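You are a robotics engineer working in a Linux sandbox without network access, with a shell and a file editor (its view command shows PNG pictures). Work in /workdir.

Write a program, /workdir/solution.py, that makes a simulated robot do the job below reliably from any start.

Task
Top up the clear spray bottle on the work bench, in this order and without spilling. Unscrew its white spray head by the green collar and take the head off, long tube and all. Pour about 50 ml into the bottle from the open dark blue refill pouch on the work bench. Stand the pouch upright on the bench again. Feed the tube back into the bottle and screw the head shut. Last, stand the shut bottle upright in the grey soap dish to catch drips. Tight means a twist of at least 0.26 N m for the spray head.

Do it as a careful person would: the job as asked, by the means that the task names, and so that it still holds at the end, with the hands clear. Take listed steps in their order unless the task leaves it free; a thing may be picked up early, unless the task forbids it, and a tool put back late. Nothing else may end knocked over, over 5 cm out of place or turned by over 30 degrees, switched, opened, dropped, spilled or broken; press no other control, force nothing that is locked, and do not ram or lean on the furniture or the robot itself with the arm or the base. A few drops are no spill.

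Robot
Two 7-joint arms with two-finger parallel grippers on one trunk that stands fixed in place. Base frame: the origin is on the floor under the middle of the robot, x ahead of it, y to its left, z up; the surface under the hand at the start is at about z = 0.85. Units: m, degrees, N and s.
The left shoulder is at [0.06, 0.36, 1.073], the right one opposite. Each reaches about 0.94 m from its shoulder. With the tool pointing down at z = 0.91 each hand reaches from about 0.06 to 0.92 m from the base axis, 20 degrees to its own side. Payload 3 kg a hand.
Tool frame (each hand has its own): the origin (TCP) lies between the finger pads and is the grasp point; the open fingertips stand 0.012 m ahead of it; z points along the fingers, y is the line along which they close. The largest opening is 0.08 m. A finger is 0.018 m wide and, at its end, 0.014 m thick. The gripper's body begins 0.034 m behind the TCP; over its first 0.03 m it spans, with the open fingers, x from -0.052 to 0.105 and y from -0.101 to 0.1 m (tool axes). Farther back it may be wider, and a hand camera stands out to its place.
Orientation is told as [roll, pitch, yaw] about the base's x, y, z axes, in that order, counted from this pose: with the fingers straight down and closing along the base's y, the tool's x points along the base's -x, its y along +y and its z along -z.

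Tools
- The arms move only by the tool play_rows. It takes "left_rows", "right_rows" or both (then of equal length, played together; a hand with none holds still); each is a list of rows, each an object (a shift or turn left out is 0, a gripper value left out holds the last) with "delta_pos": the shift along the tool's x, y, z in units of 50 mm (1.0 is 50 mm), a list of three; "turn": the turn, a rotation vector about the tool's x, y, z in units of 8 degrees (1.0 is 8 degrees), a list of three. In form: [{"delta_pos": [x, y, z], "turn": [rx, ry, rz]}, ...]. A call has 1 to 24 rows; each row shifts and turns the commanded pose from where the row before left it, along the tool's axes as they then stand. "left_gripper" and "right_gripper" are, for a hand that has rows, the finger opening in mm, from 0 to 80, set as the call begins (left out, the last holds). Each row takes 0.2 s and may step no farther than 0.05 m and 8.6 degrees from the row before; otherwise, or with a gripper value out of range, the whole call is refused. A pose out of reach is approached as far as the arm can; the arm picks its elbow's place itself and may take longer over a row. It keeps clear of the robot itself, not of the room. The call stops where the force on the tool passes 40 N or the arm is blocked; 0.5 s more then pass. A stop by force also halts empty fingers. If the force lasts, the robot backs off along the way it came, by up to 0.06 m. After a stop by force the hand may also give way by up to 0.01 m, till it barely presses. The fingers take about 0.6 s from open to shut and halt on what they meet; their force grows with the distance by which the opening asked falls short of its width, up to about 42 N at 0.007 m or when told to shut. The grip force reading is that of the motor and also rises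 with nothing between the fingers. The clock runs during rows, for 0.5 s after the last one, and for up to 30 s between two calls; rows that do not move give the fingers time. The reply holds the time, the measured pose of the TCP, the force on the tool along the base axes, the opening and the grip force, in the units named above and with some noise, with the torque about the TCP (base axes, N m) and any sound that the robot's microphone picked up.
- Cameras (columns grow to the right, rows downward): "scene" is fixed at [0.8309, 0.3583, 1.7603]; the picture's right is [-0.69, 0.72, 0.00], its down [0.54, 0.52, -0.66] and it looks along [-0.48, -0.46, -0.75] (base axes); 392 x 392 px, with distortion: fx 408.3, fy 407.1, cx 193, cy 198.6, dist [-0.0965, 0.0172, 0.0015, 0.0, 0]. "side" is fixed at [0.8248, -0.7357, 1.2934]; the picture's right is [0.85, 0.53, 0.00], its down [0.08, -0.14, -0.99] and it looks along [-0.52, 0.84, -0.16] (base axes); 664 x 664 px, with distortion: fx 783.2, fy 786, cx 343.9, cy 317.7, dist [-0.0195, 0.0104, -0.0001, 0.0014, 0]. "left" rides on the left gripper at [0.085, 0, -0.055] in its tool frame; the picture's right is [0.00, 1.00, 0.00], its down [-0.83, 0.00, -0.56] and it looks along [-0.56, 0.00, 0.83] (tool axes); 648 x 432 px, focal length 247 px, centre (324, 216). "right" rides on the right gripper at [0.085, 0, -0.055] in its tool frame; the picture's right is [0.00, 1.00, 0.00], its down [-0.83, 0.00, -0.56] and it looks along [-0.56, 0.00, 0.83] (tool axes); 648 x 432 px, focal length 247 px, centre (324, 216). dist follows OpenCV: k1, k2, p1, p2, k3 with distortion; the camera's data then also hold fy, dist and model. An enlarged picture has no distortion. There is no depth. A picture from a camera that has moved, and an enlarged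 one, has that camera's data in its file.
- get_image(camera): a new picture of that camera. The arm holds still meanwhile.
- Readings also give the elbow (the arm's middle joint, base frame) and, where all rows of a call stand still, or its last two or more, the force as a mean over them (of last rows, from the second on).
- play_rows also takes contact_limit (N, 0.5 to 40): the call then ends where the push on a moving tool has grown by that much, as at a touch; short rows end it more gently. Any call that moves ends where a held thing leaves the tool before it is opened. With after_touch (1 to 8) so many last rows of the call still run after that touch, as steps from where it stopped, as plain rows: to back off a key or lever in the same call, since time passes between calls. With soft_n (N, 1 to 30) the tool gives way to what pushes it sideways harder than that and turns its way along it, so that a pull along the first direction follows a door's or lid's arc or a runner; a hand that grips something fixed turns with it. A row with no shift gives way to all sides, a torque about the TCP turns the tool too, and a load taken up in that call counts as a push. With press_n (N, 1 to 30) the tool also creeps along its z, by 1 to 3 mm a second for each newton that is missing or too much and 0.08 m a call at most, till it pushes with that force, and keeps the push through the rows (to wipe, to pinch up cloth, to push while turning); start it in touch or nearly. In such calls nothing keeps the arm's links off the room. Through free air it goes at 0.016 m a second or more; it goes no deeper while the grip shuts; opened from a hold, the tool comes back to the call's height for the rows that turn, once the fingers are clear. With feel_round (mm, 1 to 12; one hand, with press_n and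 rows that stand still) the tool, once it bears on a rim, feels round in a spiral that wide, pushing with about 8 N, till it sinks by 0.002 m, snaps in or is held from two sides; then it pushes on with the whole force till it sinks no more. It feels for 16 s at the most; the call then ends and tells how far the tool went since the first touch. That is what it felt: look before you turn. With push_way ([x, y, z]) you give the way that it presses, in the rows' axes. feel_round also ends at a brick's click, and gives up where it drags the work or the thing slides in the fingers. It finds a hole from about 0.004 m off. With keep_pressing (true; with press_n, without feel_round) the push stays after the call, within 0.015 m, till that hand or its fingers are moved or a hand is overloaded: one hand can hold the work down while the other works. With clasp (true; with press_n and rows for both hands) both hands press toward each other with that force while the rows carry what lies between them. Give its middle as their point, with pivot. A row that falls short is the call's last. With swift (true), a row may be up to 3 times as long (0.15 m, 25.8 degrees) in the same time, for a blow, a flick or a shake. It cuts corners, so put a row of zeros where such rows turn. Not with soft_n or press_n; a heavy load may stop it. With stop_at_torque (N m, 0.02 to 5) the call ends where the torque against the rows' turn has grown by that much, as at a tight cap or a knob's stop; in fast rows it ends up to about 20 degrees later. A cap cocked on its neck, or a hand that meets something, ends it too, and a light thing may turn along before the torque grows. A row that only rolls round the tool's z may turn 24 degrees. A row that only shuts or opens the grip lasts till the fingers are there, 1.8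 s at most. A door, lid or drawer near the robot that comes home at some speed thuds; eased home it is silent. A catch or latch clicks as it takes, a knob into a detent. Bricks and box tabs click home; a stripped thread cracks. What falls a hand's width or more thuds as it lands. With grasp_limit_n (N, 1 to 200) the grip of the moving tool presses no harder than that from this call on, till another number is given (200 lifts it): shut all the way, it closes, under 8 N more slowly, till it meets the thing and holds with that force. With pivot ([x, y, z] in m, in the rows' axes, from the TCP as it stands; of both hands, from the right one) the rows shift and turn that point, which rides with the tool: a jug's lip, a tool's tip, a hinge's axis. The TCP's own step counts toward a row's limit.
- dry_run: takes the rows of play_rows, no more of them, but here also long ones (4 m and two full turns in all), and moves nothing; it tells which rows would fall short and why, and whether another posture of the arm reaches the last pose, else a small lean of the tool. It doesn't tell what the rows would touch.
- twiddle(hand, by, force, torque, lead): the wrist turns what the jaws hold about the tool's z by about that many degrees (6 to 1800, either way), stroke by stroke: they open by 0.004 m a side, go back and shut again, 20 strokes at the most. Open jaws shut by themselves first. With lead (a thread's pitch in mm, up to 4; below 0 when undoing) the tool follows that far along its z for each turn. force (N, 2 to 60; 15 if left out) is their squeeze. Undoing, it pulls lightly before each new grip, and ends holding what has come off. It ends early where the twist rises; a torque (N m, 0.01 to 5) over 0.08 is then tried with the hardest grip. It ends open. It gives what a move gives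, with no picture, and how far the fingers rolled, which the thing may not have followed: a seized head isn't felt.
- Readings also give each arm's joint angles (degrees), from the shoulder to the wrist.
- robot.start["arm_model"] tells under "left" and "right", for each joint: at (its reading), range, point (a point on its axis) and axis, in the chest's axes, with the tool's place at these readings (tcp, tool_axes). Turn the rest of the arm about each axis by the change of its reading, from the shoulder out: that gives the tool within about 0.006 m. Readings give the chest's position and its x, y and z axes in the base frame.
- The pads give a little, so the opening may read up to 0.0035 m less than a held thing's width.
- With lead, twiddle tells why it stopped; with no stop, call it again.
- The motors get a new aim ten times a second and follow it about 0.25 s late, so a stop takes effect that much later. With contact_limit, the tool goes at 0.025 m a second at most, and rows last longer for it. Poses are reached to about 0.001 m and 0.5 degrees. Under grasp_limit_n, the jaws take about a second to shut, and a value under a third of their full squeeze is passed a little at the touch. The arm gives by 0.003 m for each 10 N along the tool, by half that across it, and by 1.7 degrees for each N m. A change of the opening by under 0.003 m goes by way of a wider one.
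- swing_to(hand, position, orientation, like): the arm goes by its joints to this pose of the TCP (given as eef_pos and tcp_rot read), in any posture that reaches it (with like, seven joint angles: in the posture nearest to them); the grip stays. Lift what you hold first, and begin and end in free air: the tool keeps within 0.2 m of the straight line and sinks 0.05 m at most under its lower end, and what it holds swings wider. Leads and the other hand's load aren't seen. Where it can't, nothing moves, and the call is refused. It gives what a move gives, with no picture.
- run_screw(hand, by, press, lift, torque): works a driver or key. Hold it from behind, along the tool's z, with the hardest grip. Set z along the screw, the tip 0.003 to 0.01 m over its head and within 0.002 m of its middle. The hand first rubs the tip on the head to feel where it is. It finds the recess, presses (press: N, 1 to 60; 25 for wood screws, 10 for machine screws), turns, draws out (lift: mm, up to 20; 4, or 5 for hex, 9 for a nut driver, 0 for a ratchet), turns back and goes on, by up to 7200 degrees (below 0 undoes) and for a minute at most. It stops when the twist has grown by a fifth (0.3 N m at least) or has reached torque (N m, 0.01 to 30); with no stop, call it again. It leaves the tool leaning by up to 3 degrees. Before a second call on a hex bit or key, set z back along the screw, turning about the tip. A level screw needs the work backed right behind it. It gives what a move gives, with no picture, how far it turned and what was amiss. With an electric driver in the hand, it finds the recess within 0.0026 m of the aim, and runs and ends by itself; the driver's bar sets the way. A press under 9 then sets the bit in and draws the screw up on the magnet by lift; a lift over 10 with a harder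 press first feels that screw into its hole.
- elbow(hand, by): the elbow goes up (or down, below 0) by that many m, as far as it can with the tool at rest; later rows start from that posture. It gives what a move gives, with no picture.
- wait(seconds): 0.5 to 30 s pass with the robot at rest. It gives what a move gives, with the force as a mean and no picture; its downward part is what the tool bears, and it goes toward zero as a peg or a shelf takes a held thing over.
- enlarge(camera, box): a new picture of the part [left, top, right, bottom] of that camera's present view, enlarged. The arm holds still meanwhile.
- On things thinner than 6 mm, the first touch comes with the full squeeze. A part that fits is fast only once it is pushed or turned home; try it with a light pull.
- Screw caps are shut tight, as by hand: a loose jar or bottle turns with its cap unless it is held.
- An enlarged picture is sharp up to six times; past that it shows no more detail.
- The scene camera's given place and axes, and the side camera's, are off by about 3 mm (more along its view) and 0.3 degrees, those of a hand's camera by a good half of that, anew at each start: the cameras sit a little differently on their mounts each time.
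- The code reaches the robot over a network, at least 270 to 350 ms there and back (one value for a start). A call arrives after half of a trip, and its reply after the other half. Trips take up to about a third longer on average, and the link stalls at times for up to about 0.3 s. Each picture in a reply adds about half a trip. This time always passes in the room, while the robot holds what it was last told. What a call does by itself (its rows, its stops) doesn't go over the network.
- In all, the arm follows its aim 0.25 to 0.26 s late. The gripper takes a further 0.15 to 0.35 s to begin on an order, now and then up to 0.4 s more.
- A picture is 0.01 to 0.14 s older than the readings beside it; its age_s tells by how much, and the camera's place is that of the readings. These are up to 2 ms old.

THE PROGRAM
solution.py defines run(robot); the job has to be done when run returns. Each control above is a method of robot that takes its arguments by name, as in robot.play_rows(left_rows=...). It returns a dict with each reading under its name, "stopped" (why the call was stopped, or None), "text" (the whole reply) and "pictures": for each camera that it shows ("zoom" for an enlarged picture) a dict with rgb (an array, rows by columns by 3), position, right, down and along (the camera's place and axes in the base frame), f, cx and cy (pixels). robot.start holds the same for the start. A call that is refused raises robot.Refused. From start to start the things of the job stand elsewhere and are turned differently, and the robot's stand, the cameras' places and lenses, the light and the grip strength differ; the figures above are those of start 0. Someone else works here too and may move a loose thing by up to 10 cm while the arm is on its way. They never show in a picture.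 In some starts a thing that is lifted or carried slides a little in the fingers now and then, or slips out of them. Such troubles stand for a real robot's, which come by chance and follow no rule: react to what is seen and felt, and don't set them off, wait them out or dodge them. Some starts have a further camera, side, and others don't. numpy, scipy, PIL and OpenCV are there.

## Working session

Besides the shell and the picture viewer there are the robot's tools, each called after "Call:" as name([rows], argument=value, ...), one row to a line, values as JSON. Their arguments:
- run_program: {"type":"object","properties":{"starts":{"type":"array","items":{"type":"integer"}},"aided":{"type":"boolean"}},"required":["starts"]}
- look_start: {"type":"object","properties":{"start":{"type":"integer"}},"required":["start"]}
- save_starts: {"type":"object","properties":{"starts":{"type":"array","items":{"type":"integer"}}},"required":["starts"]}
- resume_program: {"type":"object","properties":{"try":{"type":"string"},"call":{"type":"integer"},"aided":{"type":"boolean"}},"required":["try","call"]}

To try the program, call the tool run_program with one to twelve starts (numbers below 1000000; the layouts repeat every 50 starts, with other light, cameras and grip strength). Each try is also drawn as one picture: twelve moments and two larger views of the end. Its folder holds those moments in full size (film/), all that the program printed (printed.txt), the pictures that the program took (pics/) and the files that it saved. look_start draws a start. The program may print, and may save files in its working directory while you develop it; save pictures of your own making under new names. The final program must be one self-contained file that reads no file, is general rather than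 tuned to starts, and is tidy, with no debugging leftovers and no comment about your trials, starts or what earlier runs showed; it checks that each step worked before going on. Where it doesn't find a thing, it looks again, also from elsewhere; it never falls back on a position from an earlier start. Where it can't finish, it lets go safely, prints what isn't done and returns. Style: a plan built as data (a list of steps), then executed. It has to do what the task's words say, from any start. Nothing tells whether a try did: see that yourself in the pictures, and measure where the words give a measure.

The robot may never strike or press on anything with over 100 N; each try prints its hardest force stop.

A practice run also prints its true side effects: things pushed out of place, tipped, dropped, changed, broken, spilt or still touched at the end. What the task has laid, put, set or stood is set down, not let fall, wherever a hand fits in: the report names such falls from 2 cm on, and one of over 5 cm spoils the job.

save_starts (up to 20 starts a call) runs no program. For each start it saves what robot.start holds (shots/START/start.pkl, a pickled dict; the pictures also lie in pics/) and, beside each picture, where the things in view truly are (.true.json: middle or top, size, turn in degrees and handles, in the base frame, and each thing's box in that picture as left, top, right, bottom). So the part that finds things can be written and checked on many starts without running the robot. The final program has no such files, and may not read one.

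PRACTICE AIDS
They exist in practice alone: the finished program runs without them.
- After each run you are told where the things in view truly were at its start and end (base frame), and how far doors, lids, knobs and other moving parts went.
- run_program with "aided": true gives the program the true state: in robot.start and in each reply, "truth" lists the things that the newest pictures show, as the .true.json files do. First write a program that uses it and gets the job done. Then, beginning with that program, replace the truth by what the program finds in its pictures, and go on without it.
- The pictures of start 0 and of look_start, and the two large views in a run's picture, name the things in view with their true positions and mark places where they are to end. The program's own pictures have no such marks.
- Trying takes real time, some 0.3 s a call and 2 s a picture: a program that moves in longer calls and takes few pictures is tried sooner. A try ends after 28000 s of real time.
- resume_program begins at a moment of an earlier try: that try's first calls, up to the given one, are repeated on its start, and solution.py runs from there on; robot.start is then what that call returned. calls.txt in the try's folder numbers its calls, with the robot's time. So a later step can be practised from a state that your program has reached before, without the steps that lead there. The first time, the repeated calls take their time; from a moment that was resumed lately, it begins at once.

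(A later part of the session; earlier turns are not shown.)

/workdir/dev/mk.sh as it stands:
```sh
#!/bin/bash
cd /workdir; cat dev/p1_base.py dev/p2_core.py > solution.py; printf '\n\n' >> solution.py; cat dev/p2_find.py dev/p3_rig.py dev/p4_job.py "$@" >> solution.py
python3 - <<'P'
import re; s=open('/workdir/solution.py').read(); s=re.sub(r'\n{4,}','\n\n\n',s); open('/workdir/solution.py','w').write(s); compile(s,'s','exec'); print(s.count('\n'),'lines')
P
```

```bash
cd /workdir; cat dev/shim.py; cat dev/weigh.py; cat dev/ev.py; cat dev/summ.py; ls; ls runs 2>/dev/null | tail -15; dev/mk.sh dev/shim.py
```

```text
# ======================= development shim =======================
import pickle
LOG=[]; TR={}; EV=open('events.txt','w'); PIC=[0]
import builtins
def ev(*a): builtins.print(*a,file=EV,flush=True)
def print(*a,**k): builtins.print(SPY.n,*a,**k); ev('>>',*a)
class Spy:
    def __init__(s,r): s.r=r; s.start=r.start; s.Refused=r.Refused; s.n=0; s.note(r.start)
    def note(s,x):
        t=x.get('truth')
        if t:
            for o in (t['things'] if isinstance(t,dict) else t): TR[o['name']]=o
    def __getattr__(s,name):
        def f(**k):
            x=getattr(s.r,name)(**k); s.n+=1; s.note(x)
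            if name=='dry_run': ev(s.n,'dry',x['text'][:100].replace('\n',' '))
            elif name=='wait': ev(s.n,'wait',*[f"{h[0].upper()} F{x[h+'_mean force']} T{x[h+'_torque']}" for h in HANDS])
            elif name=='play_rows':
                hs=[h for h in HANDS if h+'_rows' in k]
                ev(s.n,x['time'],{a:b for a,b in k.items() if 'rows' not in a},*[f"{h[0].upper()} {x[h+'_eef_pos']} F{x[h+'_wrist_force']} T{x[h+'_torque']} w{x[h+'_width']} g{x[h+'_grip_force']} q{np.round(x[h+'_joint angles']).astype(int).tolist()}" for h in hs],'STOP '+x['stopped'] if x['stopped'] else '',
                   {a:b for a,b in x.items() if not a.startswith(('left','right','chest','text','truth','pictures','time','stopped')) and b is not None} or '',
                   '|',*[f"{n[-5:]}{TR[n]['centre']} y{TR[n].get('yaw')} t{TR[n].get('tilt')}" for n in ('spray bottle','spray head','open refill pouch','soap dish') if n in TR and 'centre' in TR[n]])
            return x
        return f
def log(name,vs,a):
    LOG.append(dict(name=name,pics=[v.n for v in vs],args=pickle.loads(pickle.dumps(a)),truth=dict(TR),cams=[(v.bal,v.off) for v in vs])); pickle.dump(LOG,open('log.pkl','wb'))
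_view=Camera.view
def view(s,p):
    v=_view(s,p); v.n=PIC[0]; PIC[0]+=1; v.bal=s.balance; v.off=s.offset; return v
Camera.view=view
KIND=[(HEAD,'head','spray head'),(LOOSE_HEAD,'loose','spray head'),(COLLAR,'collar','spray head'),(HELD_COLLAR,'held','spray head'),(POUCH,'pouch','open refill pouch'),(DISH,'dish','soap dish'),(BOTTLE,'bottle','spray bottle'),(NECK,'neck','spray bottle'),(TUBE_TIP,'tip','spray bottle')]
_locate=locate
def locate(model,views,near=None,*a):
    kind,N=[k[1:] for k in KIND if k[0] is model][0]; log(kind,views,(near,)+a)
    r=_locate(model,views,near,*a); t,s=locate.last; e=''
    if N in TR and 'centre' in TR[N]: e='err',np.round((t[:2]-TR[N]['centre'][:2])*1000,1).tolist(),round(float(wrap(t[2]-TR[N].get('yaw',0))))
    ev('SEE',kind,[v.n for v in views],np.round(t,4).tolist(),round(float(s),2),'NONE' if r is None else '',*e); return r
_fs=find_seat
def find_seat(v,*a):
    log('lip',[v],a)
    try: return _fs(v,*a)
    finally: ev('SEE seat',v.n,np.round(find_seat.last[0]*[1,1000,1000],1).tolist(),round(float(find_seat.last[1]),2))
_sn=shows_nozzle
def shows_nozzle(v,h):
    log('nozzle',[v],(h,)); r=_sn(v,h); k=shows_nozzle.last.argmax(); ev('SEE nozzle',v.n,round(float(shows_nozzle.last.max()),2),k//11*3-66,k%11-5); return r
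_ll=liquid_level
def liquid_level(v,b): log('level',[v],(b,)); r=_ll(v,b); ev('SEE level',v.n,round(r*ML_PER_METRE,1)); return r
_pouring=pouring
def _wrapstep(f):
    def g(job):
        ev('==',f.__name__,SPY.n)
        pickle.dump({k:(v.__dict__ if k=='room' and v else v) for k,v in job.__dict__.items() if k not in('rig','holds','views')}|dict(holds={h:v and v.opening for h,v in job.holds.items()},pose=job.rig.pose,axes=job.rig.axes,cams={h:(c.balance,c.offset) for h,c in job.rig.camera.items()}),open(f'job_{SPY.n}.pkl','wb'))
        return f(job)
    g.name=f.__name__; return g
WEIGH=0
PLAN[:]=[(n,[_wrapstep(f) for f in fs]) for n,fs in PLAN]
_run=run
def run(robot):
    global SPY
    SPY=Spy(robot); _run(SPY)
def weigh(job):
    w=[]
    for _ in range(6):
        job.rig.state=SPY.wait(seconds=2); w.append(job.rig.state['right_mean force'][2])
    return np.mean(w)
_lift,_sd=lift,set_down; W=[0]
def lift(job,*a):
    _lift(job,*a)
    if job.seat is not None: W[0]=weigh(job)
def set_down(job,*a,**k):
    if job.seat is not None: print('[by weight %.1f]'%((weigh(job)-W[0])/0.00981),end=' ')
    _sd(job,*a,**k)
import sys,re,glob
# ev.py run from to [fields]  : compact events. fields: F force, T torque, q joints, b,h,p,d truths
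run=glob.glob('/workdir/runs/'+sys.argv[1].replace('/','_start'))[0]; a,b=int(sys.argv[2]),int(sys.argv[3]); fl=sys.argv[4] if len(sys.argv)>4 else 'F'
n=0
for l in open(run+'/events.txt'):
    w=l.split()
    if w and w[0].isdigit(): n=int(w[0])
    if not a<=n<=b: continue
    for k,p in dict(F=r' F\[.*?\]',T=r' T\[.*?\]',q=r' q\[.*?\]',b=r' ottle\[.*?\] y\S+ t\S+',h=r'  head\[.*?\] y\S+ t\S+',p=r' pouch\[.*?\] y\S+ t\S+',d=r'  dish\[.*?\] y\S+ t\S+',g=r' g-?\d+\.\d+').items():
        if k not in fl: l=re.sub(p,'',l)
    l=re.sub(r'; the commanded pose is now the measured one|\{\} |_gripper|stopped in |\'','',l).replace(', ',','); l=re.sub(r'(?<![0-9])0\.','.',l)
    print(re.sub(' +',' ',l.strip())[:260])
import json,glob,sys,pickle,os
def truth(s):
    T={}
    for f in glob.glob(f'shots/{s}/pics/*.true.json'):
        for t in json.load(open(f))['things']: T[t['name']]=t
    return T
if __name__=='__main__':
  for s in sorted(int(x) for x in os.listdir('shots')):
    T=truth(s)
    d=pickle.load(open(f'shots/{s}/start.pkl','rb'))
    g=lambda n:(T[n].get('centre',T[n].get('top'))[:2],T[n]['yaw']) if n in T else None
    print(s,'side' in d['pictures'],'B',g('spray bottle'),'H',T['spray head']['yaw'],'P',g('open refill pouch'),'D',g('soap dish'),T['bench top']['top'],d['pictures']['scene']['position'].round(2))
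__pycache__
dev
pics
runs
shots
solution.py
start0
tmp
018_start7
019_start12
020_start0
020_start1
020_start12
020_start16
020_start18
020_start2
020_start20
020_start23
020_start25
020_start37
021_start12
022_start12
023_start12
1414 lines
```

Call:
run_program(starts=[18,12,3,4,6,8,9,10,11,13,14,15], aided=true)

```text
start 18: the program ran to its end; ended at 865 s after 415 calls; force stops 0; side effects: none; picture: runs/024_start18/film.png
truly, at the start (base frame, m): spray bottle middle [0.43, 0.061, 0.969], turned -90.0 degrees; open refill pouch middle [0.364, -0.114, 0.975], turned 14.0 degrees; bench top top [0.585, -0.02, 0.85], turned -90.0 degrees; soap dish middle [0.844, 0.099, 0.862], turned 176.0 degrees; spray head middle [0.43, 0.06, 0.999], turned -90.0 degrees; spray nozzle middle [0.43, 0.013, 1.12], turned to 90.0 degrees (shut 0.0, open 90.0); trigger middle [0.43, 0.027, 1.088], turned to -0.0 degrees (shut 0.0, open 19.0); lid middle [0.87, -0.19, 1.39], turned -80.0 degrees; clay mask jar middle [0.87, -0.19, 1.367], turned -80.0 degrees; mouthwash bottle middle [0.87, -0.06, 1.448], turned -89.0 degrees; junior shampoo bottle middle [0.87, 0.17, 1.439], turned -80.0 degrees
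truly, at the end (base frame, m): spray bottle middle [0.842, 0.1, 0.978], turned -6.0 degrees; open refill pouch middle [0.396, -0.374, 0.975], turned 84.0 degrees; bench top top [0.585, -0.02, 0.85], turned -90.0 degrees; soap dish middle [0.844, 0.099, 0.862], turned 176.0 degrees
truly, parts that move: spray nozzle turns from 0 (shut) to 90 (open) degrees: 90 at the start, 90 to 90 on the way, 90 at the end; trigger turns from 0 (shut) to 19 (open) degrees: -0 at the start, -0 to -0 on the way, -0 at the end; shower gel bottle flip lid turns from 0 (shut) to 150 (open) degrees: -0 at the start, -0 to -0 on the way, -0 at the end; middle bench drawer slides from 0 (shut) to 340 (open) mm: 0 at the start, 0 to 0 on the way, 0 at the end; junior shampoo bottle flip lid turns from 0 (shut) to 150 (open) degrees: -0 at the start, -0 to -0 on the way, -0 at the end; soap dispenser pump slides from 0 (shut) to 13 (open) mm: -0 at the start, -0 to -0 on the way, -0 at the end
148 Setback: the pouch has slid in the fingers.
237 Setback: the pouch is out of reach.
415 Done: poured about 48 ml.

start 12: the program ran to its end; ended at 698 s after 349 calls; force stops 0; side effects: none; picture: runs/024_start12/film.png
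truly, at the start (base frame, m): spray bottle middle [0.368, 0.1, 0.969], turned -90.0 degrees; open refill pouch middle [0.41, -0.22, 0.975], turned -94.0 degrees; bench top top [0.585, -0.02, 0.85], turned -90.0 degrees; soap dish middle [0.437, -0.025, 0.862], turned -8.0 degrees; spray head middle [0.368, 0.099, 0.999], turned -90.0 degrees; spray nozzle middle [0.368, 0.052, 1.12], turned to 90.0 degrees (shut 0.0, open 90.0); trigger middle [0.368, 0.066, 1.088], turned to -0.0 degrees (shut 0.0, open 19.0); measuring jug middle [0.579, -0.27, 0.922], turned -120.0 degrees
truly, at the end (base frame, m): spray bottle middle [0.438, -0.026, 0.978], turned -11.0 degrees; open refill pouch middle [0.392, -0.346, 0.975], turned 81.0 degrees; bench top top [0.585, -0.02, 0.85], turned -90.0 degrees; soap dish middle [0.437, -0.025, 0.862], turned -8.0 degrees; spray nozzle middle [0.482, -0.045, 1.129], turned to 90.0 degrees (shut 0.0, open 90.0)
truly, parts that move: spray nozzle turns from 0 (shut) to 90 (open) degrees: 90 at the start, 90 to 90 on the way, 90 at the end; trigger turns from 0 (shut) to 19 (open) degrees: -0 at the start, -0 to -0 on the way, -0 at the end; middle bench drawer slides from 0 (shut) to 340 (open) mm: 0 at the start, 0 to 0 on the way, 0 at the end; right bench drawer slides from 0 (shut) to 340 (open) mm: 0 at the start, 0 to 0 on the way, 0 at the end
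349 Done: poured about 49 ml.

start 3: the program ran to its end; ended at 694 s after 320 calls; force stops 0; side effects: none; picture: runs/024_start3/film.png
truly, at the start (base frame, m): spray bottle middle [0.469, 0.1, 0.969], turned -90.0 degrees; open refill pouch middle [0.331, -0.214, 0.975], turned -12.0 degrees; bench top top [0.585, -0.02, 0.85], turned -90.0 degrees; soap dish middle [0.605, 0.069, 0.862], turned -37.0 degrees; spray head middle [0.469, 0.099, 0.999], turned -90.0 degrees; spray nozzle middle [0.469, 0.052, 1.12], turned to 90.0 degrees (shut 0.0, open 90.0); trigger middle [0.469, 0.066, 1.088], turned to -0.0 degrees (shut 0.0, open 19.0); mouthwash bottle middle [0.87, -0.06, 1.448], turned -89.0 degrees; junior shampoo bottle middle [0.87, 0.17, 1.439], turned -80.0 degrees; soda crystals tub middle [0.87, 0.33, 1.405], turned -89.0 degrees; shower gel bottle middle [0.87, 0.06, 1.43], turned -98.0 degrees
truly, at the end (base frame, m): spray bottle middle [0.606, 0.064, 0.978], turned -38.0 degrees; open refill pouch middle [0.398, -0.382, 0.975], turned 80.0 degrees; bench top top [0.585, -0.02, 0.85], turned -90.0 degrees; soap dish middle [0.605, 0.069, 0.862], turned -37.0 degrees
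truly, parts that move: spray nozzle turns from 0 (shut) to 90 (open) degrees: 90 at the start, 90 to 90 on the way, 90 at the end; trigger turns from 0 (shut) to 19 (open) degrees: -0 at the start, -0 to -0 on the way, -0 at the end; middle bench drawer slides from 0 (shut) to 340 (open) mm: 0 at the start, 0 to 0 on the way, 0 at the end; right bench drawer slides from 0 (shut) to 340 (open) mm: 0 at the start, 0 to 0 on the way, 0 at the end
320 Done: poured about 49 ml.

start 4: the program ran to its end; ended at 748 s after 366 calls; force stops 0; side effects: none; picture: runs/024_start4/film.png
truly, at the start (base frame, m): spray bottle middle [0.43, 0.063, 0.969], turned -90.0 degrees; open refill pouch middle [0.283, -0.067, 0.975], turned 148.0 degrees; bench top top [0.585, -0.02, 0.85], turned -90.0 degrees; soap dish middle [0.621, -0.029, 0.862], turned -99.0 degrees; spray nozzle middle [0.43, 0.015, 1.12], turned to 90.0 degrees (shut 0.0, open 90.0); spray head middle [0.43, 0.062, 0.999], turned -90.0 degrees; trigger middle [0.43, 0.029, 1.088], turned to -0.0 degrees (shut 0.0, open 19.0); clay mask jar middle [0.87, -0.19, 1.367], turned -80.0 degrees; lid middle [0.87, -0.19, 1.39], turned -80.0 degrees; junior shampoo bottle middle [0.87, 0.17, 1.439], turned -80.0 degrees; soda crystals tub middle [0.87, 0.33, 1.405], turned -89.0 degrees; lid middle [0.87, 0.33, 1.466], turned -89.0 degrees; junior shampoo bottle flip lid middle [0.87, 0.17, 1.542], turned to -0.0 degrees (shut 0.0, open 150.0); shower gel bottle middle [0.87, 0.06, 1.43], turned -98.0 degrees; mouthwash bottle middle [0.87, -0.06, 1.448], turned -89.0 degrees; measuring jug middle [0.64, -0.308, 0.922], turned -120.0 degrees
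truly, at the end (base frame, m): spray bottle middle [0.624, -0.026, 0.978], turned -82.0 degrees; open refill pouch middle [0.401, -0.386, 0.975], turned 81.0 degrees; bench top top [0.585, -0.02, 0.85], turned -90.0 degrees; soap dish middle [0.621, -0.029, 0.862], turned -99.0 degrees
truly, parts that move: spray nozzle turns from 0 (shut) to 90 (open) degrees: 90 at the start, 90 to 90 on the way, 90 at the end; trigger turns from 0 (shut) to 19 (open) degrees: -0 at the start, -0 to -0 on the way, -0 at the end; junior shampoo bottle flip lid turns from 0 (shut) to 150 (open) degrees: -0 at the start, -0 to -0 on the way, -0 at the end; middle bench drawer slides from 0 (shut) to 340 (open) mm: 0 at the start, 0 to 0 on the way, 0 at the end; right bench drawer slides from 0 (shut) to 340 (open) mm: 0 at the start, 0 to 0 on the way, 0 at the end; shower gel bottle flip lid turns from 0 (shut) to 150 (open) degrees: -0 at the start, -0 to -0 on the way, -0 at the end
366 Done: poured about 51 ml.

start 6: the program did not end by itself; ended at 707 s after 340 calls; force stops 0; side effects: spray bench/cap is still touched; picture: runs/024_start6/film.png
truly, at the start (base frame, m): spray bottle middle [0.43, 0.11, 0.969], turned -90.0 degrees; open refill pouch middle [0.349, -0.292, 0.975], turned 41.0 degrees; bench top top [0.585, -0.07, 0.85], turned -90.0 degrees; soap dish middle [0.518, -0.037, 0.862], turned 1.0 degrees; spray head middle [0.43, 0.11, 0.999], turned -90.0 degrees; spray nozzle middle [0.43, 0.062, 1.12], turned to 90.0 degrees (shut 0.0, open 90.0); trigger middle [0.43, 0.077, 1.088], turned to -0.0 degrees (shut 0.0, open 19.0); junior shampoo bottle middle [0.87, 0.12, 1.439], turned -80.0 degrees; soda crystals tub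 middle [0.87, 0.28, 1.405], turned -89.0 degrees; lid middle [0.87, 0.28, 1.466], turned -89.0 degrees
truly, at the end (base frame, m): spray bottle middle [0.516, -0.037, 1.008], turned -1.0 degrees; open refill pouch middle [0.4, -0.363, 0.975], turned 80.0 degrees; bench top top [0.585, -0.07, 0.85], turned -90.0 degrees; soap dish middle [0.518, -0.037, 0.862], turned 1.0 degrees; spray head middle [0.516, -0.037, 1.038], turned -4.0 degrees; trigger middle [0.549, -0.039, 1.127], turned to -0.0 degrees (shut 0.0, open 19.0); spray nozzle middle [0.564, -0.041, 1.158], turned to 90.0 degrees (shut 0.0, open 90.0); measuring jug middle [0.64, -0.26, 0.922], turned -120.0 degrees; vial cap middle [0.77, 0.06, 0.904], turned -90.0 degrees; oil vial middle [0.77, 0.06, 0.879], turned -90.0 degrees; plastic tumbler middle [0.82, -0.12, 0.896], turned -90.0 degrees; middle bench drawer middle [0.421, -0.07, 0.712], slid to 0.0 (shut 0.0, open 0.34); scouring sponge middle [0.56, 0.3, 0.865]
truly, parts that move: spray nozzle turns from 0 (shut) to 90 (open) degrees: 90 at the start, 90 to 90 on the way, 90 at the end; trigger turns from 0 (shut) to 19 (open) degrees: -0 at the start, -0 to -0 on the way, -0 at the end; middle bench drawer slides from 0 (shut) to 340 (open) mm: 0 at the start, 0 to 0 on the way, 0 at the end; right bench drawer slides from 0 (shut) to 340 (open) mm: 0 at the start, 0 to 0 on the way, 0 at the end; left bench drawer slides from 0 (shut) to 340 (open) mm: 0 at the start, 0 to 0 on the way, 0 at the end

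start 8: the program ran to its end; ended at 769 s after 366 calls; force stops 0; side effects: none; picture: runs/024_start8/film.png
truly, at the start (base frame, m): spray bottle middle [0.482, 0.1, 0.969], turned -90.0 degrees; open refill pouch middle [0.481, -0.248, 0.975], turned 60.0 degrees; bench top top [0.685, -0.02, 0.85], turned -90.0 degrees; soap dish middle [0.633, 0.219, 0.862], turned -146.0 degrees; spray nozzle middle [0.482, 0.052, 1.12], turned to 90.0 degrees (shut 0.0, open 90.0); trigger middle [0.482, 0.067, 1.088], turned to -0.0 degrees (shut 0.0, open 19.0); spray head middle [0.482, 0.1, 0.999], turned -90.0 degrees; measuring jug middle [0.692, -0.27, 0.922], turned -120.0 degrees
truly, at the end (base frame, m): spray bottle middle [0.637, 0.217, 0.978], turned -133.0 degrees; open refill pouch middle [0.41, -0.386, 0.975], turned 81.0 degrees; bench top top [0.685, -0.02, 0.85], turned -90.0 degrees; soap dish middle [0.633, 0.219, 0.862], turned -146.0 degrees; spray nozzle middle [0.6, 0.186, 1.129], turned to 90.0 degrees (shut 0.0, open 90.0); spray head middle [0.636, 0.217, 1.009], turned -140.0 degrees; trigger middle [0.611, 0.195, 1.098], turned to -0.0 degrees (shut 0.0, open 19.0)
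truly, parts that move: spray nozzle turns from 0 (shut) to 90 (open) degrees: 90 at the start, 90 to 90 on the way, 90 at the end; trigger turns from 0 (shut) to 19 (open) degrees: -0 at the start, -0 to -0 on the way, -0 at the end; middle bench drawer slides from 0 (shut) to 340 (open) mm: 0 at the start, 0 to 0 on the way, 0 at the end; right bench drawer slides from 0 (shut) to 340 (open) mm: 0 at the start, 0 to 0 on the way, 0 at the end; soap dispenser pump slides from 0 (shut) to 13 (open) mm: -0 at the start, -0 to -0 on the way, -0 at the end; left bench drawer slides from 0 (shut) to 340 (open) mm: 0 at the start, 0 to 0 on the way, 0 at the end
366 Done: poured about 51 ml.

start 9: the program ran to its end; ended at 688 s after 329 calls; force stops 0; side effects: none; picture: runs/024_start9/film.png
truly, at the start (base frame, m): spray bottle middle [0.409, 0.15, 0.969], turned -90.0 degrees; open refill pouch middle [0.345, -0.146, 0.975], turned 81.0 degrees; bench top top [0.635, 0.03, 0.85], turned -90.0 degrees; soap dish middle [0.51, 0.009, 0.862], turned 86.0 degrees; spray nozzle middle [0.409, 0.102, 1.12], turned to 90.0 degrees (shut 0.0, open 90.0); trigger middle [0.409, 0.116, 1.088], turned to -0.0 degrees (shut 0.0, open 19.0); spray head middle [0.409, 0.149, 0.999], turned -90.0 degrees
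truly, at the end (base frame, m): spray bottle middle [0.512, 0.006, 0.978], turned -81.0 degrees; open refill pouch middle [0.401, -0.305, 0.975], turned 79.0 degrees; bench top top [0.635, 0.03, 0.85], turned -90.0 degrees; soap dish middle [0.51, 0.009, 0.862], turned 86.0 degrees
truly, parts that move: spray nozzle turns from 0 (shut) to 90 (open) degrees: 90 at the start, 90 to 90 on the way, 90 at the end; trigger turns from 0 (shut) to 19 (open) degrees: -0 at the start, -0 to -0 on the way, -0 at the end; middle bench drawer slides from 0 (shut) to 340 (open) mm: 0 at the start, 0 to 0 on the way, 0 at the end; right bench drawer slides from 0 (shut) to 340 (open) mm: 0 at the start, 0 to 0 on the way, 0 at the end
329 Done: poured about 51 ml.

start 10: the program ran to its end; ended at 801 s after 394 calls; force stops 0; side effects: none; picture: runs/024_start10/film.png
truly, at the start (base frame, m): spray bottle middle [0.469, 0.05, 0.969], turned -90.0 degrees; open refill pouch middle [0.453, -0.098, 0.975], turned 37.0 degrees; bench top top [0.585, -0.07, 0.85], turned -90.0 degrees; soap dish middle [0.705, -0.073, 0.862], turned 5.0 degrees; spray head middle [0.469, 0.049, 0.999], turned -90.0 degrees; spray nozzle middle [0.469, 0.002, 1.12], turned to 90.0 degrees (shut 0.0, open 90.0); trigger middle [0.469, 0.016, 1.088], turned to -0.0 degrees (shut 0.0, open 19.0); lid middle [0.87, -0.24, 1.39], turned -80.0 degrees; clay mask jar middle [0.87, -0.24, 1.367], turned -80.0 degrees; mouthwash bottle middle [0.87, -0.11, 1.448], turned -89.0 degrees; lid middle [0.87, -0.11, 1.543], turned -89.0 degrees; soda crystals tub middle [0.87, 0.28, 1.405], turned -89.0 degrees; junior shampoo bottle middle [0.87, 0.12, 1.439], turned -80.0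 degrees; shower gel bottle middle [0.87, 0.01, 1.43], turned -98.0 degrees; lid middle [0.87, 0.28, 1.466], turned -89.0 degrees
truly, at the end (base frame, m): spray bottle middle [0.706, -0.073, 0.978], turned 2.0 degrees; open refill pouch middle [0.401, -0.385, 0.975], turned 79.0 degrees; bench top top [0.585, -0.07, 0.85], turned -90.0 degrees; soap dish middle [0.705, -0.073, 0.862], turned 5.0 degrees
truly, parts that move: spray nozzle turns from 0 (shut) to 90 (open) degrees: 90 at the start, 90 to 90 on the way, 90 at the end; trigger turns from 0 (shut) to 19 (open) degrees: -0 at the start, -0 to -0 on the way, -0 at the end; middle bench drawer slides from 0 (shut) to 340 (open) mm: 0 at the start, 0 to 0 on the way, 0 at the end; left bench drawer slides from 0 (shut) to 340 (open) mm: 0 at the start, 0 to 0 on the way, 0 at the end
394 Done: poured about 51 ml.

start 11: the program ran to its end; ended at 726 s after 355 calls; force stops 0; side effects: none; picture: runs/024_start11/film.png
truly, at the start (base frame, m): spray bottle middle [0.48, 0.073, 0.969], turned -90.0 degrees; open refill pouch middle [0.441, -0.079, 0.975], turned -149.0 degrees; bench top top [0.635, 0.03, 0.85], turned -90.0 degrees; soap dish middle [0.478, 0.276, 0.862], turned -3.0 degrees; spray nozzle middle [0.48, 0.025, 1.12], turned to 90.0 degrees (shut 0.0, open 90.0); trigger middle [0.48, 0.04, 1.088], turned to -0.0 degrees (shut 0.0, open 19.0); spray head middle [0.48, 0.073, 0.999], turned -90.0 degrees
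truly, at the end (base frame, m): spray bottle middle [0.481, 0.273, 0.978], turned -9.0 degrees; open refill pouch middle [0.402, -0.389, 0.975], turned 81.0 degrees; bench top top [0.635, 0.03, 0.85], turned -90.0 degrees; soap dish middle [0.478, 0.276, 0.862], turned -3.0 degrees; spray head middle [0.481, 0.273, 1.009], turned -9.0 degrees; spray nozzle middle [0.528, 0.265, 1.129], turned to 90.0 degrees (shut 0.0, open 90.0); trigger middle [0.514, 0.268, 1.098], turned to -0.0 degrees (shut 0.0, open 19.0)
truly, parts that move: spray nozzle turns from 0 (shut) to 90 (open) degrees: 90 at the start, 90 to 90 on the way, 90 at the end; trigger turns from 0 (shut) to 19 (open) degrees: -0 at the start, -0 to -0 on the way, -0 at the end; middle bench drawer slides from 0 (shut) to 340 (open) mm: 0 at the start, 0 to 0 on the way, 0 at the end; left bench drawer slides from 0 (shut) to 340 (open) mm: 0 at the start, 0 to 0 on the way, 0 at the end
355 Done: poured about 51 ml.

start 13: the program ran to its end; ended at 694 s after 326 calls; force stops 0; side effects: none; picture: runs/024_start13/film.png
truly, at the start (base frame, m): spray bottle middle [0.43, 0.086, 0.969], turned -90.0 degrees; open refill pouch middle [0.358, -0.127, 0.975], turned -78.0 degrees; bench top top [0.585, 0.03, 0.85], turned -90.0 degrees; soap dish middle [0.597, 0.266, 0.862], turned -109.0 degrees; spray nozzle middle [0.43, 0.038, 1.12], turned to 90.0 degrees (shut 0.0, open 90.0); trigger middle [0.43, 0.053, 1.088], turned to -0.0 degrees (shut 0.0, open 19.0); spray head middle [0.43, 0.086, 0.999], turned -90.0 degrees; soda crystals tub middle [0.87, 0.38, 1.405], turned -89.0 degrees; lid middle [0.87, 0.38, 1.466], turned -89.0 degrees; junior shampoo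 bottle middle [0.87, 0.22, 1.439], turned -80.0 degrees; clay mask jar middle [0.87, -0.14, 1.367], turned -80.0 degrees; lid middle [0.87, -0.14, 1.39], turned -80.0 degrees; junior shampoo bottle flip lid middle [0.87, 0.22, 1.542], turned to -0.0 degrees (shut 0.0, open 150.0); mouthwash bottle middle [0.87, -0.01, 1.448], turned -89.0 degrees; shower gel bottle middle [0.87, 0.11, 1.43], turned -98.0 degrees; shower gel bottle flip lid middle [0.87, 0.11, 1.522], turned to -0.0 degrees (shut 0.0, open 150.0)
truly, at the end (base frame, m): spray bottle middle [0.595, 0.266, 0.978], turned -99.0 degrees; open refill pouch middle [0.402, -0.386, 0.975], turned 82.0 degrees; bench top top [0.585, 0.03, 0.85], turned -90.0 degrees; soap dish middle [0.597, 0.266, 0.862], turned -109.0 degrees; spray nozzle middle [0.582, 0.22, 1.129], turned to 90.0 degrees (shut 0.0, open 90.0); spray head middle [0.595, 0.265, 1.009], turned -106.0 degrees; trigger middle [0.586, 0.234, 1.098], turned to -0.0 degrees (shut 0.0, open 19.0)
truly, parts that move: spray nozzle turns from 0 (shut) to 90 (open) degrees: 90 at the start, 90 to 90 on the way, 90 at the end; trigger turns from 0 (shut) to 19 (open) degrees: -0 at the start, -0 to -0 on the way, -0 at the end; junior shampoo bottle flip lid turns from 0 (shut) to 150 (open) degrees: -0 at the start, -0 to -0 on the way, -0 at the end; shower gel bottle flip lid turns from 0 (shut) to 150 (open) degrees: -0 at the start, -0 to -0 on the way, -0 at the end; middle bench drawer slides from 0 (shut) to 340 (open) mm: 0 at the start, 0 to 0 on the way, 0 at the end; right bench drawer slides from 0 (shut) to 340 (open) mm: 0 at the start, 0 to 0 on the way, 0 at the end; soap dispenser pump slides from 0 (shut) to 13 (open) mm: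 -0 at the start, -0 to -0 on the way, -0 at the end
326 Done: poured about 49 ml.

start 14: the program ran to its end; ended at 715 s after 358 calls; force stops 0; side effects: none; picture: runs/024_start14/film.png
truly, at the start (base frame, m): spray bottle middle [0.48, 0.057, 0.969], turned -90.0 degrees; open refill pouch middle [0.466, -0.166, 0.975], turned -57.0 degrees; bench top top [0.635, -0.02, 0.85], turned -90.0 degrees; soap dish middle [0.702, -0.075, 0.862], turned 48.0 degrees; spray head middle [0.48, 0.057, 0.999], turned -90.0 degrees; spray nozzle middle [0.48, 0.009, 1.12], turned to 90.0 degrees (shut 0.0, open 90.0); trigger middle [0.48, 0.024, 1.088], turned to -0.0 degrees (shut 0.0, open 19.0)
truly, at the end (base frame, m): spray bottle middle [0.709, -0.075, 0.978], turned -110.0 degrees; open refill pouch middle [0.399, -0.382, 0.975], turned 80.0 degrees; bench top top [0.635, -0.02, 0.85], turned -90.0 degrees; soap dish middle [0.702, -0.075, 0.862], turned 48.0 degrees
truly, parts that move: spray nozzle turns from 0 (shut) to 90 (open) degrees: 90 at the start, 90 to 90 on the way, 90 at the end; trigger turns from 0 (shut) to 19 (open) degrees: -0 at the start, -0 to -0 on the way, -0 at the end; middle bench drawer slides from 0 (shut) to 340 (open) mm: 0 at the start, 0 to 0 on the way, 0 at the end; right bench drawer slides from 0 (shut) to 340 (open) mm: 0 at the start, 0 to 0 on the way, 0 at the end
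358 Done: poured about 50 ml.

start 15: the program ran to its end; ended at 721 s after 340 calls; force stops 0; side effects: none; picture: runs/024_start15/film.png
truly, at the start (base frame, m): spray bottle middle [0.48, 0.139, 0.969], turned -90.0 degrees; open refill pouch middle [0.508, -0.179, 0.975], turned -46.0 degrees; bench top top [0.635, -0.02, 0.85], turned -90.0 degrees; soap dish middle [0.655, 0.105, 0.862], turned -13.0 degrees; spray head middle [0.48, 0.139, 0.999], turned -90.0 degrees; spray nozzle middle [0.48, 0.091, 1.12], turned to 90.0 degrees (shut 0.0, open 90.0); trigger middle [0.48, 0.106, 1.088], turned to -0.0 degrees (shut 0.0, open 19.0)
truly, at the end (base frame, m): spray bottle middle [0.655, 0.105, 0.978], turned -16.0 degrees; open refill pouch middle [0.401, -0.383, 0.975], turned 81.0 degrees; bench top top [0.635, -0.02, 0.85], turned -90.0 degrees; soap dish middle [0.655, 0.105, 0.862], turned -13.0 degrees
truly, parts that move: spray nozzle turns from 0 (shut) to 90 (open) degrees: 90 at the start, 90 to 90 on the way, 90 at the end; trigger turns from 0 (shut) to 19 (open) degrees: -0 at the start, -0 to -0 on the way, -0 at the end; middle bench drawer slides from 0 (shut) to 340 (open) mm: 0 at the start, 0 to 0 on the way, 0 at the end; right bench drawer slides from 0 (shut) to 340 (open) mm: 0 at the start, 0 to 0 on the way, 0 at the end
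340 Done: poured about 50 ml.
```

```bash
cd /workdir; ls -la runs/024_start6 | head -40; tail -5 runs/024_start6/calls.txt | cut -c1-400; cat runs/024_start6/printed.txt; python3 dev/ev.py 024/6 325 400 Fbd
```

```text
total 32684
drwxr-xr-x  4 agent agent    4096 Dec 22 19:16 .
drwxr-xr-x 50 agent agent    4096 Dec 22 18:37 ..
-rw-r--r--  1 agent agent    6920 Jan  1  1970 calls.txt
-rw-r--r--  1 agent agent   70397 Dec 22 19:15 events.txt
drwxr-xr-x  2 agent agent    4096 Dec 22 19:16 film
-rw-r--r--  1 agent agent 1197768 Jan  1  1970 film.png
-rw-r--r--  1 agent agent     882 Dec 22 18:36 job_0.pkl
-rw-r--r--  1 agent agent 2281216 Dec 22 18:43 job_105.pkl
-rw-r--r--  1 agent agent 2281215 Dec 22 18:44 job_112.pkl
-rw-r--r--  1 agent agent 2281215 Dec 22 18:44 job_116.pkl
-rw-r--r--  1 agent agent 2281269 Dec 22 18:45 job_124.pkl
-rw-r--r--  1 agent agent 2281289 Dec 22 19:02 job_184.pkl
-rw-r--r--  1 agent agent 2281235 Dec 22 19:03 job_192.pkl
-rw-r--r--  1 agent agent 2281235 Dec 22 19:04 job_200.pkl
-rw-r--r--  1 agent agent 2281236 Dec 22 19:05 job_210.pkl
-rw-r--r--  1 agent agent 2281214 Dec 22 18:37 job_22.pkl
-rw-r--r--  1 agent agent 2281234 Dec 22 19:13 job_304.pkl
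-rw-r--r--  1 agent agent 2281234 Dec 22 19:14 job_316.pkl
-rw-r--r--  1 agent agent 2281214 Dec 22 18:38 job_38.pkl
-rw-r--r--  1 agent agent 2281214 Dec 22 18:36 job_8.pkl
-rw-r--r--  1 agent agent 2281214 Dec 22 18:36 job_9.pkl
-rw-r--r--  1 agent agent  153042 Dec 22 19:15 log.pkl
drwxr-xr-x  2 agent agent    4096 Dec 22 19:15 pics
-rw-r--r--  1 agent agent       0 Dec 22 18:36 printed.txt
-rw-r--r--  1 agent agent   63435 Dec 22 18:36 solution.py
336 696.0 s play_rows
337 698.1 s play_rows
338 698.5 s get_image
339 702.5 s play_rows
340 706.4 s play_rows
325 dry every row is in reach
326 dry every row is in reach
327 dry every row is in reach
328 dry every row is in reach
329 dry every row is in reach
330 dry every row is in reach
331 dry every row is in reach
332 dry every row is in reach
333 690.9 L [.5092,.1439,1.0787] F[-.1,.3,.4] w.0802 | ottle[.45,.087,.969] y-88.0 t0 dish[.518,-.037,.862] y1.0 t0
SEE collar [67] [.4498,.0872,267.5472,.0] .46 err [-.2,.2] 0
335 694.4 {left: 48} L [.4496,.0865,1.0792] F[.4,.1,.8] w.0477 | ottle[.45,.087,.969] y-88.0 t0 dish[.518,-.037,.862] y1.0 t0
336 696.0 {left: 0,grasp_limit_n: 200} L [.4496,.0867,1.0793] F[-.4,-.2,-.3] w.0323 | ottle[.45,.087,.969] y-88.0 t0 dish[.518,-.037,.862] y1.0 t0
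337 698.1 L [.4492,.0873,1.1184] F[-.8,-.2,-2.1] w.0323 | ottle[.449,.088,1.008] y-88.0 t0 dish[.518,-.037,.862] y1.0 t0
SEE nozzle 68 .71 45 0
339 702.5 L [.4764,.0402,1.1184] F[1.1,-.5,-.2] w.0323 | ottle[.476,.041,1.008] y-41.0 t1 dish[.518,-.037,.862] y1.0 t0
```

```bash
cd /workdir; python3 dev/ev.py 024/18 130 175 Fp | cut -c1-220; echo ......;  python3 dev/ev.py 024/18 222 275 Fp | cut -c1-220
```

```text
131 287.7 R [.4022,-.018,1.1099] F[-.1,-.3,.0] w.0797 | pouch[.4,-.39,.975] y80.0 t0
SEE neck [20,21] [.4455,.0526,739.8208,.0] .22 err [1.5,.6] 108
== take_pouch 132
133 292.5 R [.3848,-.4681,1.25] F[.8,.5,-1.1] w.0797 | pouch[.4,-.39,.975] y80.0 t0
SEE pouch [22] [.4027,-.3865,81.3256,.0] .51 err [2.7,3.5] 1
135 296.4 R [.3832,-.5072,1.0821] F[.0,-1.0,.8] w.0797 | pouch[.4,-.39,.975] y80.0 t0
SEE pouch [23] [.4,-.3866,77.747,.0] .43 err [.0,3.4] -2
SEE pouch [22,23] [.4022,-.3865,80.6756,.0] .51 err [2.2,3.5] 1
137 300.4 {right: 34} R [.3957,-.4284,1.0821] F[.7,-.5,-.3] w.034 | pouch[.4,-.39,.975] y80.0 t0
138 302.0 {right: 0,grasp_limit_n: 200} R [.3958,-.4285,1.0818] F[.6,.0,.1] w.0018 | pouch[.402,-.39,.976] y81.0 t0
139 304.1 R [.3954,-.4286,1.1212] F[-.3,-.2,-2.0] w.0018 | pouch[.402,-.39,1.015] y81.0 t0
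SEE seat 24 [.3,1.0,-1.8] 1.15
== pour 140
SEE level 25 59.2
142 310.0 R [.4059,-.2374,1.1359] F[.4,.1,-1.9] w.0018 | pouch[.41,-.212,1.026] y80.0 t7
143 314.8 R [.4175,-.0998,1.1716] F[1.5,.5,-1.2] w.0018 | pouch[.415,-.114,1.06] y80.0 t27
144 319.6 R [.4343,-.0091,1.2075] F[1.2,1.0,-1.3] w.0018 | pouch[.422,-.079,1.12] y79.0 t59
SEE seat 26 [2.0,.5,-1.8] 1.15
SEE neck [27] [.4438,.0559,739.8208,.0] .35 err [-.2,3.9] 108
147 323.7 R [.4395,.0214,1.1968] F[.3,.0,-1.4] w.0018 | pouch[.424,-.062,1.123] y80.0 t69
SEE seat 28 [5.1,1.2,-2.7] 1.02
>> Setback: the pouch has slid in the fingers.
149 329.5 R [.422,-.0774,1.1848] F[.5,.9,-1.6] w.0018 | pouch[.418,-.101,1.075] y80.0 t32
150 334.7 R [.4067,-.2146,1.1389] F[-.3,-.4,-1.8] w.0018 | pouch[.412,-.184,1.03] y80.0 t4
151 339.9 R [.3957,-.4287,1.1217] F[.2,.6,-1.7] w.0018 | pouch[.403,-.382,1.02] y81.0 t5
152 344.0 {contact_limit: 2.5} R [.3955,-.4291,1.0942] F[-.6,.3,-1.1] w.0018 | pouch[.403,-.382,.992] y81.0 t5
153 346.6 {contact_limit: 2.5} R [.3953,-.4286,1.0817] F[-.6,-.6,.0] w.0018 STOP row 9 (right hand): the force on the tool changed by as much as was asked; the commanded pose now lies on the rows line,as far along as the
154 348.2 {right: 34,grasp_limit_n: 200} R [.3953,-.4286,1.0817] F[.8,.0,.6] w.0339 | pouch[.404,-.374,.975] y81.0 t0
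155 350.3 R [.3822,-.5076,1.0824] F[-.1,-.1,.5] w.0339 | pouch[.404,-.374,.975] y81.0 t0
SEE pouch [29] [.4062,-.3701,81.6616,.0] .37 err [2.2,3.9] 1
157 356.5 {right: 80} R [.3591,-.3617,1.4203] F[-1.1,.0,.0] w.0801 | pouch[.404,-.374,.975] y81.0 t0
159 359.2 {right: 80} R [.3575,-.1411,1.4207] F[-.6,-.7,-.1] w.0801 | pouch[.404,-.374,.975] y81.0 t0
SEE bottle [30,31] [.4438,.0553,283.5149,.0] .31 err [-.2,3.3] 12
SEE pouch [30,31] [.4032,-.3729,80.8115,.0] .46 err [-.8,1.1] 0
SEE dish [30,31] [.8434,.0985,-6.5879,.0] .65 err [-.6,-.5] 177
== hold_head_aside 160
== park_pouch 160
== sight_neck 160
161 366.0 R [.4835,-.0129,1.1117] F[.6,-.2,-.6] w.0801 | pouch[.404,-.374,.975] y81.0 t0
163 369.3 R [.4028,-.0139,1.1106] F[-.1,-.3,.2] w.0801 | pouch[.404,-.374,.975] y81.0 t0
SEE neck [32,33] [.4455,.0522,739.8208,.0] .17 err [1.5,.2] 108
== take_pouch 164
165 373.9 R [.39,-.4511,1.2497] F[.3,.7,.3] w.0801 | pouch[.404,-.374,.975] y81.0 t0
SEE pouch [34] [.4067,-.3695,82.1586,.0] .51 err [2.7,4.5] 1
167 377.9 R [.3899,-.4908,1.0816] F[-.3,1.4,.2] w.0801 | pouch[.404,-.374,.975] y81.0 t0
SEE pouch [35] [.4036,-.3708,78.651,.0] .43 err [-.4,3.2] -2
SEE pouch [34,35] [.4037,-.3716,78.3696,.0] .43 err [-.3,2.4] -3
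169 382.1 {right: 34} R [.396,-.4134,1.0828] F[.7,-.3,-.1] w.0336 | pouch[.404,-.374,.975] y81.0 t0
170 383.6 {right: 0,grasp_limit_n: 200} R [.3958,-.4135,1.0827] F[.2,-.3,-.1] w.0017 | pouch[.404,-.374,.976] y78.0 t0
171 385.7 R [.3951,-.4137,1.1225] F[.5,.1,-1.4] w.0017 | pouch[.403,-.375,1.015] y78.0 t0
SEE seat 36 [-.2,1.1,-1.3] 1.15
== pour 172
SEE level 37 57.9
174 391.5 R [.4048,-.2275,1.1378] F[.5,-.7,-1.3] w.0017 | pouch[.41,-.201,1.026] y80.0 t7
175 396.1 R [.4179,-.0977,1.1733] F[-.2,.2,-1.9] w.0017 | pouch[.416,-.112,1.06] y80.0 t28
......
222 472.8 R [.439,.0174,1.1931] F[.1,.0,-.7] w.0018 | pouch[.424,-.069,1.119] y80.0 t70
223 wait L F[-.04,-.29,-.12] R F[.08,.14,-1.07]
224 wait L F[.06,-.13,-.37] R F[-.16,-.13,-1.03]
225 wait L F[-.18,-.13,-.04] R F[.42,.0,-.59]
226 wait L F[.06,-.19,-.23] R F[-.05,-.03,-.91]
== stand_pouch 226
227 483.1 R [.4217,-.0785,1.182] F[.4,1.0,-.8] w.0018 | pouch[.417,-.106,1.071] y80.0 t35
228 488.1 R [.407,-.2081,1.1381] F[-.1,.4,-.2] w.0018 | pouch[.411,-.183,1.027] y80.0 t7
229 493.1 R [.3948,-.4137,1.1216] F[-.3,-.4,-.6] w.0018 | pouch[.403,-.371,1.015] y78.0 t2
230 497.1 {contact_limit: 2.5} R [.3943,-.4144,1.0928] F[.0,.1,-1.0] w.0018 | pouch[.403,-.372,.987] y78.0 t2
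231 499.6 {contact_limit: 2.5} R [.3943,-.4138,1.0831] F[.4,-.5,.1] w.0018 STOP row 8 (right hand): the force on the tool changed by as much as was asked; the commanded pose now lies on the rows line,as far along as the 
232 501.1 {right: 34,grasp_limit_n: 200} R [.3943,-.4137,1.0831] F[-.2,.8,-.1] w.0336 | pouch[.404,-.369,.975] y78.0 t0
233 503.2 R [.3784,-.4927,1.0833] F[.0,.5,.5] w.0336 | pouch[.404,-.369,.975] y78.0 t0
SEE pouch [61] [.4055,-.3652,78.5023,.0] .48 err [1.5,3.8] 1
== park_pouch 234
235 dry right hand would fall short: row 1,2 (row 1: joint 4,7 at its end (1 is at the shoulder); short by
236 dry right hand would fall short: row 1,2 (row 1: joint 7 at its end (1 is at the shoulder); short by .
237 dry right hand would fall short: row 1,2 (row 1: joint 4 at its end (1 is at the shoulder); short by .
>> Setback: the pouch is out of reach.
238 510.2 {right: 80} R [.3605,-.3587,1.4196] F[.3,.0,-.9] w.0794 | pouch[.404,-.369,.975] y78.0 t0
240 512.9 {right: 80} R [.3616,-.1381,1.4209] F[.3,.4,.1] w.0794 | pouch[.404,-.369,.975] y78.0 t0
SEE bottle [62,63] [.4496,.0574,271.1058,.0] .3 err [5.6,5.4] -1
SEE pouch [62,63] [.4029,-.3681,78.7283,.0] .46 err [-1.1,.9] 1
SEE dish [62,63] [.8428,.0984,-5.6086,.0] .65 err [-1.2,-.6] 178
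== stand_pouch 241
== park_pouch 241
== regain_head 241
== feed_tube 241
242 519.9 L [.4137,.2426,1.3447] F[-.3,.3,-.4] w.0325 | pouch[.404,-.369,.975] y78.0 t0
243 524.4 L [.4417,.0539,1.3453] F[-.1,-.7,-.8] w.0325 | pouch[.404,-.369,.975] y78.0 t0
244 528.6 R [.4915,-.0108,1.1092] F[-.3,-1.0,-.6] w.0794 | pouch[.404,-.369,.975] y78.0 t0
246 531.8 R [.4104,-.0116,1.11] F[.8,-.5,.8] w.0794 | pouch[.404,-.369,.975] y78.0 t0
SEE neck [64,65] [.4458,.0522,739.8208,.0] .22 err [1.8,.2] 108
SEE tip [64,65] [.4197,-.0087,739.8208,.278] .17 NONE err [-24.3,-60.7] 108
248 534.6 L [.4418,.0544,1.346] F[.3,-.2,-.1] w.0325 | pouch[.404,-.369,.975] y78.0 t0
249 536.0 R [.407,-.0166,1.1101] F[-.2,.0,-.1] w.0794 | pouch[.404,-.369,.975] y78.0 t0
251 539.3 R [.4866,-.0176,1.1099] F[-.6,-.6,-.2] w.0794 | pouch[.404,-.369,.975] y78.0 t0
SEE neck [66,67] [.4457,.0527,739.8208,.0] .22 err [1.7,.7] 108
SEE tip [66,67] [.4265,.0049,739.8208,.278] .15 NONE err [-17.5,-47.1] 108
253 542.1 L [.4417,.0548,1.3454] F[-.2,1.1,-1.3] w.0325 | pouch[.404,-.369,.975] y78.0 t0
254 543.5 R [.4866,-.0167,1.11] F[.0,-.5,.7] w.0794 | pouch[.404,-.369,.975] y78.0 t0
256 546.9 R [.4058,-.0166,1.1096] F[-.5,-.3,.2] w.0794 | pouch[.404,-.369,.975] y78.0 t0
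SEE neck [68,69] [.4457,.0524,739.8208,.0] .23 err [1.7,.4] 108
SEE tip [68,69] [.4251,.0905,739.8208,.278] .22 NONE err [-18.9,38.5] 108
258 549.7 L [.4417,.0544,1.3451] F[-.4,.3,.5] w.0325 | pouch[.404,-.369,.975] y78.0 t0
259 551.1 R [.406,-.0166,1.1097] F[-.1,1.5,.1] w.0794 | pouch[.404,-.369,.975] y78.0 t0
261 554.4 R [.4847,-.0167,1.1095] F[.0,.9,-.8] w.0794 | pouch[.404,-.369,.975] y78.0 t0
SEE neck [70,71] [.4462,.0528,739.8208,.0] .27 err [2.2,.8] 108
SEE tip [70,71] [.4524,.051,739.8208,.278] .54 err [8.4,-1.0] 108
263 559.8 {contact_limit: 2} L [.4352,.0568,1.285] F[-.6,-.2,-.5] w.0325 | pouch[.404,-.369,.975] y78.0 t0
264 562.6 L [.4455,.0535,1.1983] F[-.3,.3,.2] w.0325 | pouch[.404,-.369,.975] y78.0 t0
265 565.0 R [.4458,-.0266,1.0833] F[1.4,.2,-.1] w.0794 | pouch[.401,-.372,.975] y80.0 t0
266 566.8 {right: 80} R [.4455,-.0251,.9594] F[.8,.0,.0] w.0794 | pouch[.401,-.372,.975] y81.0 t0
267 569.2 {right: 80} R [.4452,.0355,.9596] F[-.5,.0,.1] w.0794 | pouch[.401,-.372,.975] y81.0 t0
268 571.3 {right: 0,grasp_limit_n: 35} R [.4454,.0352,.9595] F[.4,.0,-.8] w.0499 | pouch[.401,-.372,.975] y81.0 t0
269 572.5 {left: 0,grasp_limit_n: 12} L [.4457,.0536,1.1984] F[.6,.5,-.5] w.033 | pouch[.401,-.372,.975] y81.0 t0
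270 576.3 L [.4457,.0533,1.1991] F[-.1,-.9,-.2] w.033 | pouch[.401,-.372,.975] y81.0 t0
271 580.1 L [.4458,.0534,1.1989] F[-.2,-.3,.0] w.033 | pouch[.401,-.372,.975] y81.0 t0
272 581.4 {left: 0,grasp_limit_n: 200} L [.4458,.0534,1.1988] F[.4,.1,.0] w.0328 | pouch[.401,-.372,.975] y81.0 t0
273 583.0 {right: 80,grasp_limit_n: 200} R [.4455,.0345,.9596] F[-.1,.7,-.2] w.0797 | pouch[.401,-.372,.975] y81.0 t0
274 586.0 R [.4464,-.0272,1.0823] F[-.1,-.1,.0] w.0797 | pouch[.4,-.372,.975] y81.0 t0
275 588.6 L [.4386,.0503,1.3455] F[-.1,-.4,-.4] w.0328 | pouch[.4,-.372,.975] y81.0 t0
```

```bash
cd /workdir; cat /sys/fs/cgroup/memory.events /sys/fs/cgroup/memory.max /sys/fs/cgroup/memory.peak 2>&1; free -m; dmesg 2>&1 | tail -5; for d in runs/024_*; do echo $d $(stat -c %y $d/events.txt | cut -c12-19) $(stat -c %y $d/film | cut -c12-19) $(tail -1 $d/calls.txt); done; df -h /workdir /tmp; du -sh runs; ps aux --sort=-rss | head
```

```text
cat: /sys/fs/cgroup/memory.events: No such file or directory
cat: /sys/fs/cgroup/memory.max: No such file or directory
cat: /sys/fs/cgroup/memory.peak: No such file or directory
               total        used        free      shared  buff/cache   available
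Mem:            3984         345        3601          13         263        3639
Swap:              0           0           0
bash: line 122: dmesg: command not found
runs/024_start10 19:19:18 19:19:57 394 801.2 s play_rows
runs/024_start11 19:17:00 19:17:31 355 726.2 s play_rows
runs/024_start12 19:17:14 19:17:44 349 698.1 s play_rows
runs/024_start13 19:17:12 19:17:45 326 694.1 s play_rows
runs/024_start14 19:25:48 19:26:36 358 714.9 s play_rows
runs/024_start15 19:15:58 19:16:48 340 721.0 s play_rows
runs/024_start18 19:20:12 19:21:01 415 865.2 s play_rows
runs/024_start3 19:17:45 19:18:24 320 693.8 s play_rows
runs/024_start4 19:18:09 19:18:45 366 747.9 s play_rows
runs/024_start6 19:15:25 19:16:39 340 706.4 s play_rows
runs/024_start8 19:18:46 19:19:31 366 768.9 s play_rows
runs/024_start9 19:16:55 19:17:34 329 687.9 s play_rows
Filesystem      Size  Used Avail Use% Mounted on
/dev/vda        252G  3.5G   78G   5% /
/dev/vda        252G  3.5G   78G   5% /
1.9G	runs
USER       PID %CPU %MEM    VSZ   RSS TTY      STAT START   TIME COMMAND
root         1  0.3  0.3  66152 13772 ?        S<Ll 12:51   1:20 /process_api --firecracker-init --addr 0.0.0.0:2024 --max-ws-buffer-size 32768 --block-local-connections --log-vsock-port 5002 --control-vsock-port 5001 --listen-vsock-port 2024 --tcp-readiness-only --auth-required
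agent     5767  0.0  0.1   7112  4232 ?        R    19:30   0:00 ps aux --sort=-rss
agent      494  0.0  0.0   6100  3608 ?        Ss   12:51   0:00 bash /dev/fd/3
agent     5674  0.0  0.0   6100  3352 ?        S    19:30   0:00 bash /dev/fd/3
agent     5768  0.0  0.0   7696  3172 ?        S    19:30   0:00 head
agent     5675  6.2  0.0   5840  3124 ?        S    19:30   0:00 bash /dev/fd/3
root         2  0.0  0.0      0     0 ?        S    12:51   0:00 [kthreadd]
```

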